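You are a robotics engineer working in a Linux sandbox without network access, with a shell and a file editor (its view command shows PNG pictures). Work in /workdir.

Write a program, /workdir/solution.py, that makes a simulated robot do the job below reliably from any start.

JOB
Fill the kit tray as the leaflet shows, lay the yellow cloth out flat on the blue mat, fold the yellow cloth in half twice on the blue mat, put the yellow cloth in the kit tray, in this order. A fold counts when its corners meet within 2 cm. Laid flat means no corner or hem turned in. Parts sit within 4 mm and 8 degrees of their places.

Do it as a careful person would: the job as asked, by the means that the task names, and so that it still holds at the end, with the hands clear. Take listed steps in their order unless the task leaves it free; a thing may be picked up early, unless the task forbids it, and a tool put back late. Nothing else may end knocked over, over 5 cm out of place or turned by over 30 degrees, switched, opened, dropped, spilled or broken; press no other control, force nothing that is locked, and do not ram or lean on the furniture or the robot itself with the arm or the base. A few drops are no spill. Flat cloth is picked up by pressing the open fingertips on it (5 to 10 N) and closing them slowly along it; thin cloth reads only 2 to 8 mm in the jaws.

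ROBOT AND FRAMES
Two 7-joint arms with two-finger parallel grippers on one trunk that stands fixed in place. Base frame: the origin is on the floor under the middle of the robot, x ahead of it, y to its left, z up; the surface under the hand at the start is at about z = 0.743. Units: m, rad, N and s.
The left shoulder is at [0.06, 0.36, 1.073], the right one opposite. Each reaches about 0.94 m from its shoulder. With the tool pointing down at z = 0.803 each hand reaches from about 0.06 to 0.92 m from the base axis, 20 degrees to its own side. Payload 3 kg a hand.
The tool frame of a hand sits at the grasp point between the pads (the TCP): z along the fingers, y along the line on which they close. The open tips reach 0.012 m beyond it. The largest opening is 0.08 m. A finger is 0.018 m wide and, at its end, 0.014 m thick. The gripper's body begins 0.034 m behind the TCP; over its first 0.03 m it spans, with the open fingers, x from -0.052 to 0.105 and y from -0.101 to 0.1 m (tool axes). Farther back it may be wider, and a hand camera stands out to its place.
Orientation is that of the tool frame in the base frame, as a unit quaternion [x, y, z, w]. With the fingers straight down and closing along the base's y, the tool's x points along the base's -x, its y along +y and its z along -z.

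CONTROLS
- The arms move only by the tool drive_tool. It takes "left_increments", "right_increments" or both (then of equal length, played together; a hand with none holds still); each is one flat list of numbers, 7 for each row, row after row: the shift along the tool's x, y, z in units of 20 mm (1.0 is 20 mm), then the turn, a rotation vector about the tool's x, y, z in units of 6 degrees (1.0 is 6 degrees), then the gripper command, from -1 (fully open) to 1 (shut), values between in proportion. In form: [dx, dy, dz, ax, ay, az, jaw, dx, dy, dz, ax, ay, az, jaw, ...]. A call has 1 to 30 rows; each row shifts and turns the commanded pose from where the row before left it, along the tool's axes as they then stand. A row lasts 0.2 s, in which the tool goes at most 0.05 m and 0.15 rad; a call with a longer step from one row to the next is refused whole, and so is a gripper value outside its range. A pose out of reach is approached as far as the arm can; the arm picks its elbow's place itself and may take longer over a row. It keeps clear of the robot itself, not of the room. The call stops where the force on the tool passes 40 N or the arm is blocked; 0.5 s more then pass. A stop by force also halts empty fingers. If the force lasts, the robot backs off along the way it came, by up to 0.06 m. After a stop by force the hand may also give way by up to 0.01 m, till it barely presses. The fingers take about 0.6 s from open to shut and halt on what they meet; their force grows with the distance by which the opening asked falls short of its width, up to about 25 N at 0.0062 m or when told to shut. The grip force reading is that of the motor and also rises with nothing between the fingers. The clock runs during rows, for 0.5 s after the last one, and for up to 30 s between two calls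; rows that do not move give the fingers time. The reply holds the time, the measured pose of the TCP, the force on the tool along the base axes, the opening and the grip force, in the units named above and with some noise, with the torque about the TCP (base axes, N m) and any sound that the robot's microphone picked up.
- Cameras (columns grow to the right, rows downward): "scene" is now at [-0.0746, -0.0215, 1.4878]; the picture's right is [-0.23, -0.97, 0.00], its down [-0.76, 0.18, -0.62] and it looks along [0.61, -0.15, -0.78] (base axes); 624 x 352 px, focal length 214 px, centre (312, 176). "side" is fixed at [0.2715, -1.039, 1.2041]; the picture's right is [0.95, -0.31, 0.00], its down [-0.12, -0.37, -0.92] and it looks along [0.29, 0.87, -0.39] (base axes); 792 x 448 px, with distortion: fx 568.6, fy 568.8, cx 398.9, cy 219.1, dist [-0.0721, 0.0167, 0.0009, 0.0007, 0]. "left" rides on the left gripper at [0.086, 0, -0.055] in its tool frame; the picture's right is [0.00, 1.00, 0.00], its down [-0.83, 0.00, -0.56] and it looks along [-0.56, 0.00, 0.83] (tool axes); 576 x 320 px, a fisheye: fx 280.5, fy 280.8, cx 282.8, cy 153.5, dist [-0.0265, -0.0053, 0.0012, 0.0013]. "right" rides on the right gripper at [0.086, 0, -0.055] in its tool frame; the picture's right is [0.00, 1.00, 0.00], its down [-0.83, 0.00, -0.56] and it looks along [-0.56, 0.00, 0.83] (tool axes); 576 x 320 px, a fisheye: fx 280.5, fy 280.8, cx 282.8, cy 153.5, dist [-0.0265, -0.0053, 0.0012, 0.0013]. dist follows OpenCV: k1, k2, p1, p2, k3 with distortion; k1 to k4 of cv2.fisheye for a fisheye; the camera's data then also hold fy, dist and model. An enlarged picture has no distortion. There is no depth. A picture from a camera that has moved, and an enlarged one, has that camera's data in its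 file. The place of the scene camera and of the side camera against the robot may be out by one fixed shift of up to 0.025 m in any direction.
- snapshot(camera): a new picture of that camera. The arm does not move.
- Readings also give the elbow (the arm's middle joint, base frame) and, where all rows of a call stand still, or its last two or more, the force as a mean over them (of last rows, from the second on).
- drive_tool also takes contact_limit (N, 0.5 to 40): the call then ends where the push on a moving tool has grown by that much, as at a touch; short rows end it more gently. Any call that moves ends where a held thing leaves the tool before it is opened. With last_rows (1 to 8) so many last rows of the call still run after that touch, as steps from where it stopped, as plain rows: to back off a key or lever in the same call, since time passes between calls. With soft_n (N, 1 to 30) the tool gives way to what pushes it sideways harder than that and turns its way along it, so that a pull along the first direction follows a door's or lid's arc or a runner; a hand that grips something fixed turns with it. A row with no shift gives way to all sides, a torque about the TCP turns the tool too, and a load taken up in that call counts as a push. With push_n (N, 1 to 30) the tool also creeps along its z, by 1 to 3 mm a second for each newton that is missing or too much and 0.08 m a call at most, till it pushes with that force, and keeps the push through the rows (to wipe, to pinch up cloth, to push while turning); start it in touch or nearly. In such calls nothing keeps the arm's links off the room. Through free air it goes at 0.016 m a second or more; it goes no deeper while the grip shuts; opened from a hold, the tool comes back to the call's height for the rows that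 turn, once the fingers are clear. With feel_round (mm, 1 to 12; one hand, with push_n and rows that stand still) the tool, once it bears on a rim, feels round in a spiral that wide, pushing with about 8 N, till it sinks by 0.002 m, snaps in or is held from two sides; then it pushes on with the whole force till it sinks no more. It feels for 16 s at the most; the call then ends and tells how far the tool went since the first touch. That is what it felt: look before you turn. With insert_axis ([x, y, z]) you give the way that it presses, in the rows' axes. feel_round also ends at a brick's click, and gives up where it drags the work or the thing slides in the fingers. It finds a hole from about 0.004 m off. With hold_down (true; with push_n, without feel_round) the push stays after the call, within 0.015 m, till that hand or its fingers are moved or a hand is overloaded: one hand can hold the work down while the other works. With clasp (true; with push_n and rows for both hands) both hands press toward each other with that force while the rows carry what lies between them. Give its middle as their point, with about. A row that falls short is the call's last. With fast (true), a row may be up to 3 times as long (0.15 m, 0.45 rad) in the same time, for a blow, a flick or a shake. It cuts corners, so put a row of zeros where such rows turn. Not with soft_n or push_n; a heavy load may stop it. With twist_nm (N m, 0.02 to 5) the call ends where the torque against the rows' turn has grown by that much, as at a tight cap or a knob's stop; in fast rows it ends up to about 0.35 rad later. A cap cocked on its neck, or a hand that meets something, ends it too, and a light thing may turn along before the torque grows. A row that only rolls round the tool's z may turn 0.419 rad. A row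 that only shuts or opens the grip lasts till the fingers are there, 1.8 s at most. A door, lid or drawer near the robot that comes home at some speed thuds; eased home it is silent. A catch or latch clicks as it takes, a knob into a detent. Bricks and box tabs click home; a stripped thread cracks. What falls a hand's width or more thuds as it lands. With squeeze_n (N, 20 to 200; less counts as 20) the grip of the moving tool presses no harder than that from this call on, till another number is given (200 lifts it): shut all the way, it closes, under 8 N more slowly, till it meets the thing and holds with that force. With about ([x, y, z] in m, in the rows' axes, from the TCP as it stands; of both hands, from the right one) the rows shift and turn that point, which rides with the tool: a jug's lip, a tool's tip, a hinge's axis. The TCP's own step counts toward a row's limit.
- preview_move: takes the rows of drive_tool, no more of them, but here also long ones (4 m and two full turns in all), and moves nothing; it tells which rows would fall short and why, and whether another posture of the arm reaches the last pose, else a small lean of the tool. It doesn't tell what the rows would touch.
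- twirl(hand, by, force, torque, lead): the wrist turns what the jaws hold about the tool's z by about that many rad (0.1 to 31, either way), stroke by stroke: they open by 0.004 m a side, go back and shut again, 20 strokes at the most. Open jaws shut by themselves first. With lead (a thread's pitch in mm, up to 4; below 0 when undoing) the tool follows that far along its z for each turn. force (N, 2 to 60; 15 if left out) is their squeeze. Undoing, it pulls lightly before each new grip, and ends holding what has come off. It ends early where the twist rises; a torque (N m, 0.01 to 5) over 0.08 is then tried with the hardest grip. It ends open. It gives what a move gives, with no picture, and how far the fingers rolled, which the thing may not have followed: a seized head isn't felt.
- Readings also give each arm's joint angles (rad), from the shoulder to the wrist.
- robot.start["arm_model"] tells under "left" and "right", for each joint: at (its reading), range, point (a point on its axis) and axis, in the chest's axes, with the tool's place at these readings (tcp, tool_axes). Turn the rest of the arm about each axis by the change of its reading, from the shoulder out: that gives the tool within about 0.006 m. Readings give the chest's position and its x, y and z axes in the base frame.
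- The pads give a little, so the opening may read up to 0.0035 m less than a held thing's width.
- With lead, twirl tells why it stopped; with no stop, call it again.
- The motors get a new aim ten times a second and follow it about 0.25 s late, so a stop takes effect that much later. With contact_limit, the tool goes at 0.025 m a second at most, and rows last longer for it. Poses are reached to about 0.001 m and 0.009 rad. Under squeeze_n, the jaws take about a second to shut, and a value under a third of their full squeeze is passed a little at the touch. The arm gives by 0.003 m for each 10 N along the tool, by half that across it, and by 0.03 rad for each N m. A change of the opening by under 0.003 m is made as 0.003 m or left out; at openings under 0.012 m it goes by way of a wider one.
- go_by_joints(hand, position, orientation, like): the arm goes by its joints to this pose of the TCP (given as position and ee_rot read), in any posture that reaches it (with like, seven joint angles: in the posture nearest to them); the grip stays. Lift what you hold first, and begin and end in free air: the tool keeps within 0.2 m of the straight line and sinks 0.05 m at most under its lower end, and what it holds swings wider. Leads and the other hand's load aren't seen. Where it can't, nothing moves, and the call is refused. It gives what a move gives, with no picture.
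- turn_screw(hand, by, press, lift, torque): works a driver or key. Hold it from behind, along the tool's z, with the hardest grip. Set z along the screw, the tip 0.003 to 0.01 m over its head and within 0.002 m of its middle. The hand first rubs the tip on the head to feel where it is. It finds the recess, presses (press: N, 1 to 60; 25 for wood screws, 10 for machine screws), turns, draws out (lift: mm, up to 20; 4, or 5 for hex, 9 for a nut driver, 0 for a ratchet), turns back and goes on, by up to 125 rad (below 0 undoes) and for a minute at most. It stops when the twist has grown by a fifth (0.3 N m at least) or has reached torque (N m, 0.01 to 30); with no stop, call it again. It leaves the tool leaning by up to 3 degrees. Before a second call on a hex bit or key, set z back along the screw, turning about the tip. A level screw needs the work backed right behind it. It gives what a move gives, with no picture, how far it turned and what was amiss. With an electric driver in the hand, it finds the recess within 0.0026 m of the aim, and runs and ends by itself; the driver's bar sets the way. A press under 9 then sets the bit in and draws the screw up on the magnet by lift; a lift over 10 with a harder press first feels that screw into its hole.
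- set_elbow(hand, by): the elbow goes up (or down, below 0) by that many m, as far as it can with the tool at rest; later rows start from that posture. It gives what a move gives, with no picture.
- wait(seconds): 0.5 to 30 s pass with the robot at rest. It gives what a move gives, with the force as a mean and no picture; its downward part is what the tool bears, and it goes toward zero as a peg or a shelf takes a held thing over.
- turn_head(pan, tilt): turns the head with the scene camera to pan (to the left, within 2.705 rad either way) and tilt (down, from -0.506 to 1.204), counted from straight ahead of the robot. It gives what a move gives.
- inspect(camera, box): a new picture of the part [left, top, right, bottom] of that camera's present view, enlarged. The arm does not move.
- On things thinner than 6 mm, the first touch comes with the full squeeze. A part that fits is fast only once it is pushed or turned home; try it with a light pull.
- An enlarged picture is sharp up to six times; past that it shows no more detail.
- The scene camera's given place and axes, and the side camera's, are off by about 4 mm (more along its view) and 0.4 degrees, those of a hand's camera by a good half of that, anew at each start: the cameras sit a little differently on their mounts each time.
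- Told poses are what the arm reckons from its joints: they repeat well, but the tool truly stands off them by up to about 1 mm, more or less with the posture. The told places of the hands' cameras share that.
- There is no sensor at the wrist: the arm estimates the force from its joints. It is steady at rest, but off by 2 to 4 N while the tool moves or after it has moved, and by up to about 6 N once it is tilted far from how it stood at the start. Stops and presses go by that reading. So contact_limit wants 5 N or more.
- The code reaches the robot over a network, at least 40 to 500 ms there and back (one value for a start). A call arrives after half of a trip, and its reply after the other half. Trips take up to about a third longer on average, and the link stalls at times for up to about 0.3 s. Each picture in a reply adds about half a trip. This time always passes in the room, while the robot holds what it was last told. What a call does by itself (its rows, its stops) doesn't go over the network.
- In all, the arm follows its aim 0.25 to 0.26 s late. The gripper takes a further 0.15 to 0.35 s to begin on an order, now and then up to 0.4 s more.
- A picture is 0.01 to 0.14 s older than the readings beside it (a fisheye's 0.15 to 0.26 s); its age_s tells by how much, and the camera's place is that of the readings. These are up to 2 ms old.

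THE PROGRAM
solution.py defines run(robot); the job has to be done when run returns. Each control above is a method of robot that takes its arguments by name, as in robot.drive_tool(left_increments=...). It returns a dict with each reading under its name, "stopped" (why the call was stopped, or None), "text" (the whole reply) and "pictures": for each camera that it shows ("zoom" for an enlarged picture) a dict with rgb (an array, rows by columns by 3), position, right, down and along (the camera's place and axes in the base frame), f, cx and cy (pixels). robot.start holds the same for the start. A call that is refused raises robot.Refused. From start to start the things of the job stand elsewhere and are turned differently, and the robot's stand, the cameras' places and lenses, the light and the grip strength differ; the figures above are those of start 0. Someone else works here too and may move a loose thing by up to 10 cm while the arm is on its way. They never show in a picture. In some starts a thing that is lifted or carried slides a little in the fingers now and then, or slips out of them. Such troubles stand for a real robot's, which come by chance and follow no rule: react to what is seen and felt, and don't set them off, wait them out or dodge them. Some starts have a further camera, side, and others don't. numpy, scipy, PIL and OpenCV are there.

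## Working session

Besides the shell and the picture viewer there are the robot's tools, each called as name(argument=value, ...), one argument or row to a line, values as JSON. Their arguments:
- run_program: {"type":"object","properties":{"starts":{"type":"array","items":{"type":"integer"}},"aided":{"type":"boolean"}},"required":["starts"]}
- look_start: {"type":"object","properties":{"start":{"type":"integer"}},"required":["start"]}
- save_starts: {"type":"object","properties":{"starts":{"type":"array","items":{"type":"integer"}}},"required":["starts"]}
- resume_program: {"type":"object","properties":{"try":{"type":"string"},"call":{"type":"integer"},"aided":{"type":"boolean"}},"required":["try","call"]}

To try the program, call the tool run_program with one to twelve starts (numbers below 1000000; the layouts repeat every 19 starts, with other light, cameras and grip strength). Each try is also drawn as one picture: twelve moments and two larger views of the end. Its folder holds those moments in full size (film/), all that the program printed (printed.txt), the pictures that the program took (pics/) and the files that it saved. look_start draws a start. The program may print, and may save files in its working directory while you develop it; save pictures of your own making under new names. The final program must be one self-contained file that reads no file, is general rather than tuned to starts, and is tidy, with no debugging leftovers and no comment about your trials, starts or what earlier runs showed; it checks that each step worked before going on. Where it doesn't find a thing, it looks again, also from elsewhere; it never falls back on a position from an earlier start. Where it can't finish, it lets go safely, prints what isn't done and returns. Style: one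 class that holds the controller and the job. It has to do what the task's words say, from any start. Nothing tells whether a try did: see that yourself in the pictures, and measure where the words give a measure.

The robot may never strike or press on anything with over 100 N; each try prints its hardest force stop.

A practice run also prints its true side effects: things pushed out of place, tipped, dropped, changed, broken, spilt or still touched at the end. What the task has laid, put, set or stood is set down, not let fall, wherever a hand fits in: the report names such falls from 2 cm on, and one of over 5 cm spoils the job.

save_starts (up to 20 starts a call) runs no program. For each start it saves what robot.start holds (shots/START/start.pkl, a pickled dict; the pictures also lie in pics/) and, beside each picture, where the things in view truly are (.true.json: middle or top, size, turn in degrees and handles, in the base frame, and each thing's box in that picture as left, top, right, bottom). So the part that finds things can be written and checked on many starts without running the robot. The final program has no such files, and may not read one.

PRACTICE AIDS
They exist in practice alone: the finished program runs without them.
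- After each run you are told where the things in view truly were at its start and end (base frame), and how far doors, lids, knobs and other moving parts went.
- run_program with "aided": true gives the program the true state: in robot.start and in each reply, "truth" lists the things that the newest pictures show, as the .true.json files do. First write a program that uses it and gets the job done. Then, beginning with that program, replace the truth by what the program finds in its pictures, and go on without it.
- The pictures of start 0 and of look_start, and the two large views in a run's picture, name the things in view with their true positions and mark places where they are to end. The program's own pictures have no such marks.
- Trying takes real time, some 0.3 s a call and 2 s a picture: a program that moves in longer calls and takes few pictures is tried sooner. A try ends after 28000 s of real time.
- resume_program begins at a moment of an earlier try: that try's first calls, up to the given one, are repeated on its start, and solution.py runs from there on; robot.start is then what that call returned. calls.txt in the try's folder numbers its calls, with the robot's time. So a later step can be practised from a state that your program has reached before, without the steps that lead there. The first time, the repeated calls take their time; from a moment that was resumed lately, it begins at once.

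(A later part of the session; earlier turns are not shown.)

View /workdir/dev/m.png

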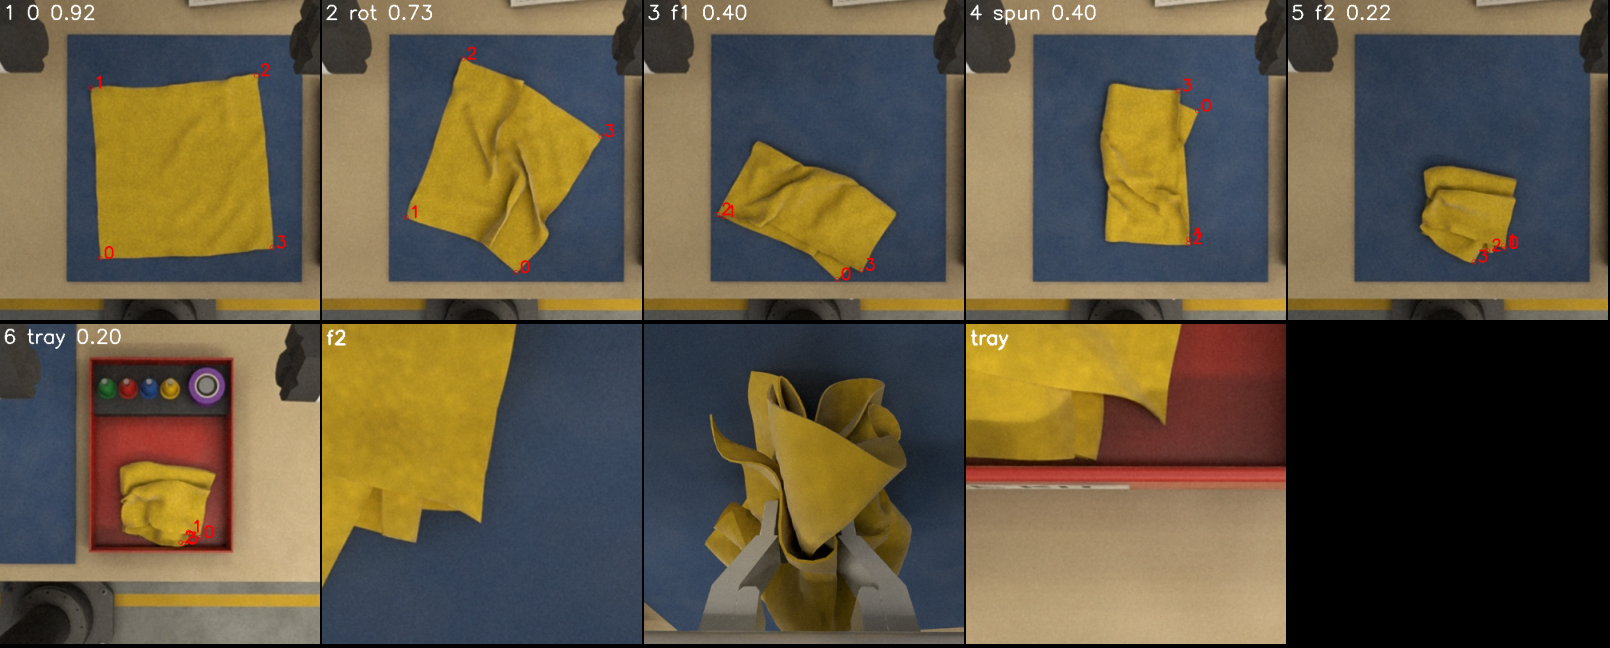

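```bash
cd /workdir; ls dev; wc -l dev/*.py; cat dev/cloth.py
```

```text
020_start0.png
020_start7.png
an1.py
base.py
chain.py
chook.py
chroma.py
cloth.py
cloth_old.py
cloth_old2.py
cloth_old3.py
crops.py
d1.py
d2.py
d3.py
d4.py
e1.py
e10.py
e11.py
e12.py
e13.py
e14.py
e15.py
e16.py
e17.py
e18.py
e2.py
e3.py
e4.py
e5.py
e6.py
e7.py
e8.py
e9.py
ev.sh
fb.py
foldsheet.py
fx.py
hook.py
job.py
last.sh
layouts.txt
m.png
m1.png
m2.png
mk.sh
mkr.sh
mont.py
rack.py
res.sh
row.py
sheet.py
summ.py
t1.py
t2.py
t3.py
tile.py
tiles.py
top.py
unf.py
vs.py
vw.sh
zoomv.py
    35 dev/an1.py
   237 dev/base.py
    28 dev/chain.py
    86 dev/chook.py
    23 dev/chroma.py
   470 dev/cloth.py
   313 dev/cloth_old.py
   398 dev/cloth_old2.py
   452 dev/cloth_old3.py
    15 dev/crops.py
    11 dev/d1.py
    22 dev/d2.py
     2 dev/d3.py
    19 dev/d4.py
    27 dev/e1.py
    18 dev/e10.py
    16 dev/e11.py
    13 dev/e12.py
    19 dev/e13.py
    27 dev/e14.py
    13 dev/e15.py
    19 dev/e16.py
    14 dev/e17.py
    16 dev/e18.py
    16 dev/e2.py
    34 dev/e3.py
    21 dev/e4.py
    21 dev/e5.py
    16 dev/e6.py
    21 dev/e7.py
    19 dev/e8.py
    20 dev/e9.py
   170 dev/fb.py
    17 dev/foldsheet.py
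    23 dev/fx.py
    50 dev/hook.py
   635 dev/job.py
    10 dev/mont.py
    23 dev/rack.py
    11 dev/row.py
    13 dev/sheet.py
    11 dev/summ.py
    16 dev/t1.py
    15 dev/t2.py
    30 dev/t3.py
    14 dev/tile.py
     6 dev/tiles.py
    41 dev/top.py
    19 dev/unf.py
     3 dev/vs.py
    15 dev/zoomv.py
  3583 total

    # ------------------------------------------------------------------ seeing the cloth

    def outline(self, picture, centre):
        """The cloth's outline as points 2 mm apart, anticlockwise; None where no cloth is seen."""
        grid = self.grid(centre, 0.38, 0.001)
        mask = np.uint8(self.plan(picture, grid, CLOTH_TOP, self.tint(picture['rgb'], 'yellow')) > 0.5)
        mask = cv2.morphologyEx(cv2.morphologyEx(mask, cv2.MORPH_CLOSE, np.ones((3, 3))), cv2.MORPH_OPEN, np.ones((3, 3)))
        contours = cv2.findContours(mask, cv2.RETR_EXTERNAL, cv2.CHAIN_APPROX_NONE)[0]
        cells = max(contours, key=cv2.contourArea)[:, 0] if contours else None
        if cells is None or cv2.contourArea(cells) < 3000:
            return None
        points = grid[cells[:, 1], cells[:, 0]]
        points = sum(np.roll(points, k, axis=0) for k in range(-2, 3)) / 5
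        points = np.vstack([points, points[:1]])
        run = np.r_[0, np.cumsum(np.linalg.norm(np.diff(points, axis=0), axis=1))]
        points = np.stack([np.interp(np.arange(0, run[-1], 0.002), run, column) for column in points.T], 1)
        return points if cv2.contourArea(np.float32(points), True) > 0 else points[::-1]

    def see_cloth(self, hand='right', offset=(0.0, 0.02)):
        spot = self.mat + offset
        return self.outline(self.overview(hand, spot, CLOTH_BOX, 0.52), spot)

    def bend(self, outline, span=12):
        """For each point of the outline: the way into the cloth, and how sharply it turns outward there."""
        ahead, back = (self.unit(np.roll(outline, k, axis=0) - outline) for k in (-span, span))
        inward = self.unit(ahead - back) @ np.array([[0, 1], [-1, 0]])
        return inward, np.sum(inward * ahead, axis=1)

    def tip(self, outline, standing_out):
        """The index of the outline's point that best joins standing out with being sharp."""
        return int(np.argmax(standing_out + 0.04 * self.bend(outline)[1]))

    def corners(self, outline, turn=0):
        """The indices of the points that stand out most to the near right, far right, far left and near left."""
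        turn = self.nearest(cv2.minAreaRect(np.float32(outline))[2], turn, 90)
        return [int(np.argmax(outline @ self.heading(turn + angle))) for angle in (-135, -45, 45, 135)]

    def square(self, outline, turn=0):
        """Where the edges meet at the four corners, and by how much the cloth falls short of each."""
        points, missing = [], []
        for i in self.corners(outline, turn):
            lines = [cv2.fitLine(np.float32(np.roll(outline, -i, axis=0)[part]), cv2.DIST_L1, 0, 1e-5, 1e-3).ravel()
                     for part in (np.s_[18:48], np.s_[-48:-18])]
            ways = np.stack([lines[0][:2], -lines[1][:2]], 1)
            if abs(np.linalg.det(ways)) < 0.5:
                points.append(outline[i])
                missing.append(0.03)
                continue
            point = lines[0][2:] + lines[0][:2] * np.linalg.solve(ways, lines[1][2:] - lines[0][2:])[0]
            out = self.unit(point - outline.mean(axis=0))
            points.append(point)
            missing.append(point @ out - (outline @ out).max())
        return np.array(points), np.array(missing)

    @staticmethod
    def sides(points):
        """The lengths of the right, far, left and near side."""
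        return np.linalg.norm(np.roll(points, -1, axis=0) - points, axis=1)

    @staticmethod
    def share(outline):
        """The outline's area as a share of the flat cloth's."""
        return cv2.contourArea(np.float32(outline)) / SIDE ** 2

    def find_cloth(self):
        """The outline, seen from above the mat or else from above the rest of the table."""
        for offset in ((0, 0.02), (0.08, 0.3), (-0.1, 0.3), (0, -0.3), (0.1, 0.45)):
            for _ in range(2):
                hand = 'left' if offset[1] > 0.17 else 'right'
                self.use(hand)
                outline = self.see_cloth(hand, offset)
                if outline is None:
                    break
                middle = outline.mean(axis=0) - self.mat
                if np.abs(middle - offset).max() < 0.13:
                    return outline
                offset = np.clip(middle, [-0.15, -0.35], [0.12, 0.45])
        raise LookupError('the cloth is not to be seen')

    # ------------------------------------------------------------------ handling the cloth

    @staticmethod
    def farthest(hand, y, z):
        """The greatest x that the hand reaches with its fingers down."""
        radius = np.sqrt(0.719 ** 2 - (z - 0.863) ** 2) + 0.07
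        return SHOULDER[hand][0] + np.sqrt(max(radius ** 2 - (y - SHOULDER[hand][1]) ** 2, 0))

    def clear(self, hand, spots):
        """For each spot, whether the hand can pinch there: within its reach, on the table and off the tray."""
        return ((np.linalg.norm(spots - SHOULDER[hand], axis=-1) < 0.78) & (spots[..., 0] > self.mat[0] - 0.215)
                & ((np.abs(spots - self.tray) - np.array(TRAY_SIDES) / 2).max(axis=-1) > 0.065))

    def holds_cloth(self, *hands):
        return all(self.opening[hand] == 0 and self.width(hand) > 0.0008 for hand in hands)

    def pair(self, middle, apart, z, direction=90):
        """A leg for both hands side by side; direction is the way from the right one to the left one."""
        half = self.heading(direction) * apart / 2
        return {'left': dict(at=[*middle + half, z], yaw=direction - 180, roll=0),
                'right': dict(at=[*middle - half, z], yaw=direction, roll=0)}

    def across(self, right, left):
        """Grips for both hands at these spots, with the jaws closing across the line between them."""
        direction = self.nearest(self.angle(left - right), 90, 360)
        return {'left': (left, direction - 180), 'right': (right, direction)}

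    def apart(self):
        return float(np.linalg.norm(self.aim['left'][0] - self.aim['right'][0]))

    def touch(self, grips, jaws, high=(0, 0), tilt=0):
        """Brings the fingertips down to just above the cloth.

        grips gives each hand its spot and yaw; the finger that stands toward high is lifted by the tilt.
        """
        def leg(rise, wider=0.0):
            return {hand: dict(at=[*spot + wider * self.unit(spot - middle), TOUCH - MAT + self.floor(spot) + rise],
                               yaw=yaw, pitch=0, roll=tilt * self.heading(yaw + 90) @ high, jaws=jaws)
                    for hand, (spot, yaw) in grips.items()}

        middle = np.mean([spot for spot, _ in grips.values()], axis=0)
        return self.move({hand: self.raised(hand, 0.84) for hand in grips}, leg(0.13, 0.08), leg(0.04),
                         dict(leg(0.012), step=0.015), dict(leg(0.002 + 0.0007 * tilt), step=0.004), step=0.05)

    def pinch(self, grips, jaws=0.045):
        """Presses open fingertips on the cloth and closes them slowly along it."""
        if not self.touch(grips, jaws):
            return False
        self.move({**{hand: {} for hand in grips}, 'rows': 5}, {**{hand: dict(jaws=0.0) for hand in grips}, 'rows': 4},
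                  rest=3, push_n=9)
        self.move({hand: self.raised(hand, TOUCH + 0.03) for hand in grips}, step=0.015)
        return self.holds_cloth(*grips)

    def bite(self, grips, inward):
        """Holds the cloth down with one finger at each spot and pushes its hem up against that one with the other."""
        jaws = BITE + 0.013
        if not self.touch({hand: (spot - inward * jaws / 2, yaw) for hand, (spot, yaw) in grips.items()},
                          jaws, inward, TILT):
            return False
        shut = {hand: dict(at=[*spot, self.aim[hand][0][2]], jaws=0.0) for hand, (spot, _) in grips.items()}
        self.move({**{hand: {} for hand in grips}, 'rows': 5}, dict(shut, rows=6), rest=7, push_n=9)
        for _ in range(3):
            jammed = [hand for hand in grips if self.width(hand) > 0.0046]
            if jammed:
                print('jam', [self.width(hand) for hand in grips])
                self.move({hand: dict(at=[*grips[hand][0], TOUCH + 0.002]) for hand in jammed})
                self.move({hand: dict(jaws=self.width(hand) + 0.004) for hand in jammed})
                self.move({hand: dict(jaws=0.0) for hand in jammed})
        return self.holds_cloth(*grips)

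    def land(self, forward, thickness):
        """Opens the jaws and strokes the upright hem forward and down with the rear finger of each hand."""
        spots = {hand: self.aim[hand][0][:2] for hand in thickness}

        def leg(ahead, rise, **jaws):
            return {hand: dict(at=[*spot + ahead * forward, TOUCH + thickness[hand] + rise], **jaws)
                    for hand, spot in spots.items()}

        self.move(leg(0, 0.003), dict(leg(0, 0.003, jaws=0.05), rows=1), dict(leg(0, 0.003), rows=3), leg(0.005, 0),
                  *[leg(0.025 + ahead, rise) for ahead, rise in STROKE], step=0.005)
        self.move({**{hand: {} for hand in spots}, 'rows': 6}, push_n=5)
        self.move({hand: self.raised(hand, 0.85) for hand in spots}, step=0.025)

    def slide(self, middle, yaw, turn, to):
        """Presses on the middle of the cloth with the open right hand, and turns and shifts it as a whole."""
        self.use('right')
        yaw = self.nearest(yaw, EASY_YAW['right'] - turn / 2)
        if self.touch({'right': (middle, yaw)}, 0.08):
            rows = int(np.clip(max(abs(turn) / 4.5, np.linalg.norm(to - middle) / 0.008), 4, 25))
            self.move({'right': {}, 'rows': 5},
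                      {'right': dict(at=[*to, self.aim['right'][0][2]], yaw=yaw + turn), 'rows': rows}, push_n=7)
        self.move({'right': self.raised('right', 0.84)}, step=0.03)

    def pinch_edge(self, hand, outline, i, inset, yaw=None):
        """Pinches the cloth at a point of its outline; where that takes nothing, farther in."""
        inward = self.bend(outline)[0][i]
        yaw = self.nearest(self.angle(inward) + 90, EASY_YAW[hand] if yaw is None else yaw)
        return any(self.pinch({hand: (outline[i] + (inset + deeper) * inward, yaw)}, 0.045 + deeper)
                   for deeper in (0, 0.016, 0.03))

    def release(self, *hands, jaws=0.04):
        self.move({hand: dict(jaws=jaws) for hand in hands}, rest=1)
        self.move({hand: self.raised(hand, 0.85) for hand in hands}, step=0.025)

    def put_down(self):
        """Lowers what the hands hold onto the mat, opens them and takes them apart."""
        holding = [hand for hand in HANDS if self.holds_cloth(hand)]
        if len(holding) == 1 and self.aim[holding[0]][0][2] > 0.83:
            self.use(holding[0])
            self.move({holding[0]: dict(at=[*self.mat + [-0.03, -0.02], 0.95])},
                      {holding[0]: dict(at=[*self.mat + [-0.03, 0.13], 0.82])})
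        low = {hand: dict(at=[*self.aim[hand][0][:2], 0.775]) for hand in holding if self.aim[hand][0][2] > 0.776}
        if low:
            self.move(low, step=0.02, contact_limit=12)
        if holding or min(self.aim[hand][0][2] for hand in HANDS) < 0.84:
            self.release(*HANDS)
        self.part()

    def part(self):
        """Takes hands that stand close together up and away from each other."""
        for _ in range(3):
            if self.apart() > 0.25:
                return
            away = 0.07 * self.unit(self.aim['left'][0] - self.aim['right'][0])
            if self.move({hand: self.raised(hand, 0.83) for hand in HANDS},
                         {hand: dict(at=np.add(self.raised(hand, 0.87)['at'], sign * away), pitch=0)
                          for hand, sign in zip(HANDS, (1, -1))}, step=0.05):
                return
            for hand, side in zip(HANDS, (1, -1)):
                self.call('set_elbow', hand=hand, by=0.3)
                self.move({hand: dict(at=self.aim[hand][0] + [0, 0.04 * side, 0.01])})

    def swing(self, legs):
        """Swings the hanging cloth out behind the hands and lays it down after them, so that nothing tucks under."""
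        if not self.move(legs[0], step=0.05, rest=3):
            return False
        self.move(*[dict(leg, rows=1) for leg in legs[1:]], fast=True)
        for hand in legs[0]:
            if abs(self.state[hand + '_joint angles'][2]) > 0.8:
                self.call('set_elbow', hand=hand, by=0.3)
        return self.holds_cloth(*legs[0])

    def trail(self):
        """Lets the cloth hang from the left hand and lays it out at full length, to the left."""
        self.use('left')
        y = max(self.mat[1] - 0.13, -0.15)
        x = np.clip(self.mat[0] - 0.03, 0.46, self.farthest('left', y, TOUCH + TRAIL[0][1]))
        self.move({'left': self.raised('left', 0.95)}, step=0.05)
        return self.swing([{'left': dict(at=[x, y + along, TOUCH + rise], yaw=-90)} for along, rise in TRAIL])

    def lay(self, end, apart, length, direction=90, way=1):
        """Lays down what hangs by this length between the hands, so that they arrive at the end."""
        forward = way * self.heading(direction - 90)
        return self.swing([self.pair(end - back * length * forward, apart, TOUCH + max(rise * length, 0.009), direction)
                           for back, rise in SWING])

    def spread(self, end, widest, length=0.29, way=1):
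        """Lets the cloth hang between both hands, as taut as it gets up to the widest, and lays it down along x."""
        top = TOUCH + length
        far = min(self.farthest('left', end[1] + widest / 2, top), self.farthest('right', end[1] - widest / 2, top))
        end = np.array([min(end[0], far + 0.03 if way > 0 else far - length), end[1]])
        start, apart = end - [way * SWING[0][0] * length, 0], min(self.apart(), widest)
        if not self.move({hand: self.raised(hand, 0.9) for hand in HANDS}, self.pair(start, apart, top)):
            return False
        taut = not self.move(self.pair(start, widest, top), step=0.003, rest=1, contact_limit=5)
        print('apart', apart, self.apart(), taut)
        return self.holds_cloth(*HANDS) and self.lay(end, self.apart() - 0.012 * taut, length, way=way)

    # ------------------------------------------------------------------ laying the cloth flat

    def fetch(self, outline):
        """Brings the cloth from the tray, or from beside it, to the middle of the mat."""
        spots = np.vstack([outline[::5] + share * (outline.mean(axis=0) - outline[::5]) for share in (0.25, 0.6, 0.9)])
        in_tray = np.abs(spots - self.tray - [CLOTH_PLACE, 0]).max(axis=1) < 0.055
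        spots = spots[in_tray | self.clear('right', spots)]
        if not len(spots):
            raise LookupError('the cloth lies where no hand can pinch it')
        self.use('right')
        if self.pinch({'right': (spots[np.argmax(spots[:, 1])], 0)}):
            self.move({'right': self.raised('right', 1.12)}, step=0.03)
            self.move({'right': dict(at=[*self.mat + [-0.07, -0.05], 1.12])}, step=0.03)

    def far_tip(self, outline):
        """The index of the tip that lies farthest from the left hand, and each point's distance from that hand."""
        held = self.position('left')[:2]
        reach = np.linalg.norm(outline - held, axis=1)
        return self.tip(outline, reach * (outline[:, 1] < held[1])), reach

    def take_corner(self, outline):
        """Hangs the cloth by one tip after the other till its length shows that the left hand has a corner."""
        askew = sum(np.abs(self.bend(outline, span)[1] - np.sqrt(0.5)) for span in (4, 12, 40))
        i = int(np.argmax(np.linalg.norm(outline - outline.mean(axis=0), axis=1) - askew + 9 * self.clear('left', outline)))
        for needed in (0.325, 0.31, 0.29, 0.27, 0.25):
            if not self.holds_cloth('left'):
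                self.use('left')
                if not self.pinch_edge('left', outline, i, 0.027):
                    return None
            if not self.trail():
                return None
            outline = self.see_cloth(offset=(-0.04, 0.15))
            i, reach = self.far_tip(outline)
            print('length', reach[i])
            if reach[i] > needed:
                return outline
            self.release('left')
        return None

    def unfold(self, outline):
        """Stretches the cloth from corner to corner, so that a third corner shows, and spreads it by that one."""
        outline = self.take_corner(outline)
        if outline is None:
            return False
        i, reach = self.far_tip(outline)
        j = max((i + 45) % len(outline), (i - 45) % len(outline), key=lambda j: reach[j])
        if not (self.pinch_edge('right', outline, j, 0.016) and self.spread(
                np.maximum(self.mat + [-0.1, 0.06], [0.42, -1]), min(self.apart() + 0.05, 0.35), 0.26, -1)):
            return False
        self.release('right')
        outline = self.see_cloth(offset=(-0.04, 0.0))
        i, held = self.tip(outline, outline[:, 0]), self.position('left')[:2]
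        j = min((i + 20) % len(outline), (i - 20) % len(outline), key=lambda j: np.linalg.norm(outline[j] - held))
        direction = self.nearest(self.angle(held - outline[j]), 90, 360)
        if np.linalg.norm(held - outline[j]) < 0.14 or not 40 < direction < 180:
            return False
        self.move({'left': dict(yaw=min(direction, 155) - 180)})
        return (self.pinch_edge('right', outline, j, 0.016, min(direction, 155))
                and self.lay_out(min(self.apart() + 0.04, 0.24), 0.02))

    def lay_out(self, widest, aside=0.0):
        """Spreads the cloth on the mat by the hem that the hands hold, and strokes that hem flat."""
        end = self.mat + [np.interp(self.mat[0], [0.46, 0.66], [0.135, 0.08]), aside]
        if not self.spread(end, widest):
            return False
        self.land(self.heading(0), dict.fromkeys(HANDS, 0.0012))
        return True

    def turn_over(self, outline):
        """Lifts the cloth by its near hem, a little way in from the corners, and lays it on its other face."""
        ends = self.corners(outline)[::3]
        inward = self.heading(self.angle(outline[ends[1]] - outline[ends[0]]) - 90)
        grips = [outline[(i + way * 12) % len(outline)] + BITE * inward for i, way in zip(ends, (-1, 1))]
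        return self.bite(self.across(*grips), inward) and self.lay_out(min(self.apart() + 0.015, 0.25))

    def unroll(self, outline, k):
        """Pushes a corner that lies turned in on top up and over with a fingertip, and presses it down."""
        points, missing = self.square(outline)
        out, flap = self.unit(points[k] - points.mean(axis=0)), max(missing[k], 0.022)
        hand = HANDS[k < 2]
        self.use(hand)
        yaw = self.nearest(self.angle(out), EASY_YAW[hand])
        if self.touch({hand: (points[k] - (2 * flap + 0.03) * out, yaw)}, 0.0):
            self.move(*[{hand: dict(at=[*points[k] - (inside * flap + 0.009) * out, TOUCH + rise * flap])}
                        for inside, rise in UNROLL], step=0.004)
            self.move({hand: {}, 'rows': 5}, push_n=6)
        self.move({hand: self.raised(hand, 0.83)})

    def smooth(self, outline, side):
        """Presses on the two far or near corners and draws them outward and apart."""
        right, left = self.square(outline)[0][[1, 2] if side > 0 else [0, 3]]
        direction, inset = self.angle(left - right), 0.02
        along, out = self.heading(direction), self.heading(direction - 90 * side)
        if self.touch(self.across(right + inset * (along - out), left - inset * (along + out)), 0.0):
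            middle, z, wide = (left + right) / 2, self.aim['left'][0][2], SIDE - inset - 0.004
            self.move({'left': {}, 'right': {}, 'rows': 5}, self.pair(middle, (self.apart() + wide) / 2, z, direction),
                      self.pair(middle, wide, z, direction), step=0.005, push_n=6)
        self.move({hand: self.raised(hand, 0.83) for hand in HANDS})

    def on_mat(self, outline):
        return bool(np.all(np.abs(outline - self.mat) < np.array(MAT_SIDES) / 2))

    def is_flat(self, outline):
        points, missing = self.square(outline)
        sides = self.sides(outline[self.corners(outline)])
        print('missing', np.round(missing * 1000), 'sides', np.round(self.sides(points) * 1000), np.round(sides * 1000))
        return self.on_mat(outline) and self.share(outline) > 0.89 and missing.max() < 0.01 and sides.min() > 0.276

    def has_near_hem(self, outline):
        right, left = outline[self.corners(outline)[::3]]
        return (self.share(outline) > 0.62 and 0.22 < np.linalg.norm(left - right) < 0.33
                and abs(self.angle(left - right) - 90) < 40 and self.clear('right', right) and self.clear('left', left))

    def lay_flat(self):
        tried, turns = set(), 0
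        for _ in range(40):
            outline = self.find_cloth()
            if self.is_flat(outline):
                return
            points, missing = self.square(outline)
            nearly = self.on_mat(outline) and self.share(outline) > 0.84 and self.sides(points).min() > 0.262
            turned_in = [k for k in range(4) if missing[k] >= 0.01]
            to_do = [('corner', k) for k in turned_in] if turned_in else [('hem', -1), ('hem', 1)]
            to_do = [step for step in to_do if nearly and step not in tried]
            if to_do:
                tried.add(to_do[0])
                (self.unroll if turned_in else self.smooth)(outline, to_do[0][1])
                continue
            tried.clear()
            if self.has_near_hem(outline) and (nearly or turns < 3):
                turns += 1
                self.turn_over(outline)
            elif self.clear('left', outline).mean() > 0.25:
                turns = 0
                self.unfold(outline)
            else:
                self.fetch(outline)
            self.put_down()
        raise LookupError('the cloth could not be laid flat')

    # ------------------------------------------------------------------ folding and stowing

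    def is_folded(self, outline, folds):
        """Whether the outline is that of the cloth after so many folds with corners that meet."""
        if folds == 0:
            return self.is_flat(outline)
        width, length = sorted(cv2.minAreaRect(np.float32(outline))[1])
        full = self.share(outline) * SIDE ** 2 / (width * length)
        print('folded', folds, round(width, 4), round(length, 4), round(full, 3), np.round(self.square(outline)[1] * 1000), np.round(self.sides(self.square(outline)[0]) * 1000))
        return 0.135 < width < 0.162 and full > 0.88 and (0.275 < length < 0.312 if folds == 1 else length < 0.165)

    def fold_over(self, grips, targets, layers):
        """Takes the cloth by a hem at the grips, carries it over in an arc and lays it down at the targets."""
        forward = self.unit(sum(targets[hand] - grips[hand][0] for hand in grips))
        if not self.bite(grips, forward):
            return
        legs = [{hand: dict(at=[*spot + share * (targets[hand] - spot),
                                TOUCH + 0.004 * layers + rise * np.linalg.norm(targets[hand] - spot)], roll=0)
                 for hand, (spot, _) in grips.items()} for share, rise in ARC]
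        if self.move(*legs, step=0.02, rest=1) and self.holds_cloth(*grips):
            self.land(forward, THICKNESS[layers])

    def first_fold(self, outline):
        """Lays the far hem on the near one with both hands."""
        near_right, far_right, far_left, near_left = self.square(outline)[0]
        along, back = self.unit(far_left - far_right), self.unit(near_right + near_left - far_right - far_left)
        right, left = far_right + 0.02 * along + BITE * back, far_left - 0.02 * along + BITE * back
        middle = (near_right + near_left) / 2 - HEM[1] * back
        apart = np.linalg.norm(left - right)
        half = self.unit(near_left - near_right) * np.clip(np.linalg.norm(near_left - near_right) - 0.038, apart, apart + 0.012) / 2
        self.fold_over(self.across(right, left), {'right': middle - half, 'left': middle + half}, 1)

    def second_fold(self, outline):
        """Lays the far end of the strip on the near one, with the right hand at its open side."""
        near_right, far_right, far_left, near_left = self.square(outline)[0]
        back = self.unit(near_right + near_left - far_right - far_left)
        along, ahead = self.unit(far_left - far_right), self.unit(near_left - near_right)
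        grip, target = far_right + 0.026 * along + BITE * back, near_right + 0.015 * ahead - HEM[2] * back
        self.fold_over(self.across(grip, grip + 0.112 * along), {'right': target, 'left': target + 0.112 * ahead}, 2)

    def fold(self, number):
        for _ in range(3):
            outline = self.find_cloth()
            if self.is_folded(outline, number):
                return True
            if not self.is_folded(outline, number - 1):
                return False
            (self.first_fold, self.second_fold)[number - 1](outline)
            self.put_down()
        return False

    def unpinch(self):
        """Presses the pleat between the jaws down and draws it flat again."""
        self.move({'right': dict(at=[*self.aim['right'][0][:2], TOUCH + 0.005])}, step=0.01)
        self.move({'right': {}, 'rows': 5}, {'right': dict(jaws=0.08), 'rows': 8}, rest=5, push_n=5)
        self.move({'right': self.raised('right', 0.85)}, step=0.02)

    def stow(self, outline):
        """Pinches all four layers at their open end and lays the folded cloth in the free part of the tray."""
        near_right, far_right, far_left, near_left = points = self.square(outline)[0]
        ahead = self.unit(far_right + far_left - near_right - near_left)
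        spot = near_right + 0.033 * ahead + 0.064 * self.heading(self.angle(ahead) + 90)
        if not self.touch({'right': (spot, self.angle(ahead))}, 0.08):
            return
        self.move({'right': {}, 'rows': 6}, {'right': dict(jaws=0.0), 'rows': 8}, rest=10, push_n=14)
        self.move({'right': self.raised('right', 0.81)}, step=0.01, rest=1)
        self.debug('lifted')
        along = self.heading(self.tray_turn)
        place = self.tray + (CLOTH_PLACE - 0.042) * along - 0.011 * self.heading(self.tray_turn + 90)
        legs = [{'right': dict(at=[*place + x * along, z], yaw=self.tray_turn)} for x, z in INTO_TRAY]
        self.move({'right': self.raised('right', INTO_TRAY[0][1])}, dict(legs[0], step=0.025), step=0.015, rest=2)
        self.debug('hang')
        self.move(*legs[1:], step=0.012)
        self.debug('down')
        self.unpinch()

    def pack_cloth(self):
        for _ in range(6):
            self.lay_flat()
            if self.fold(1) and self.fold(2) and self.stow():
                return
        raise LookupError('the cloth did not stay folded')
```

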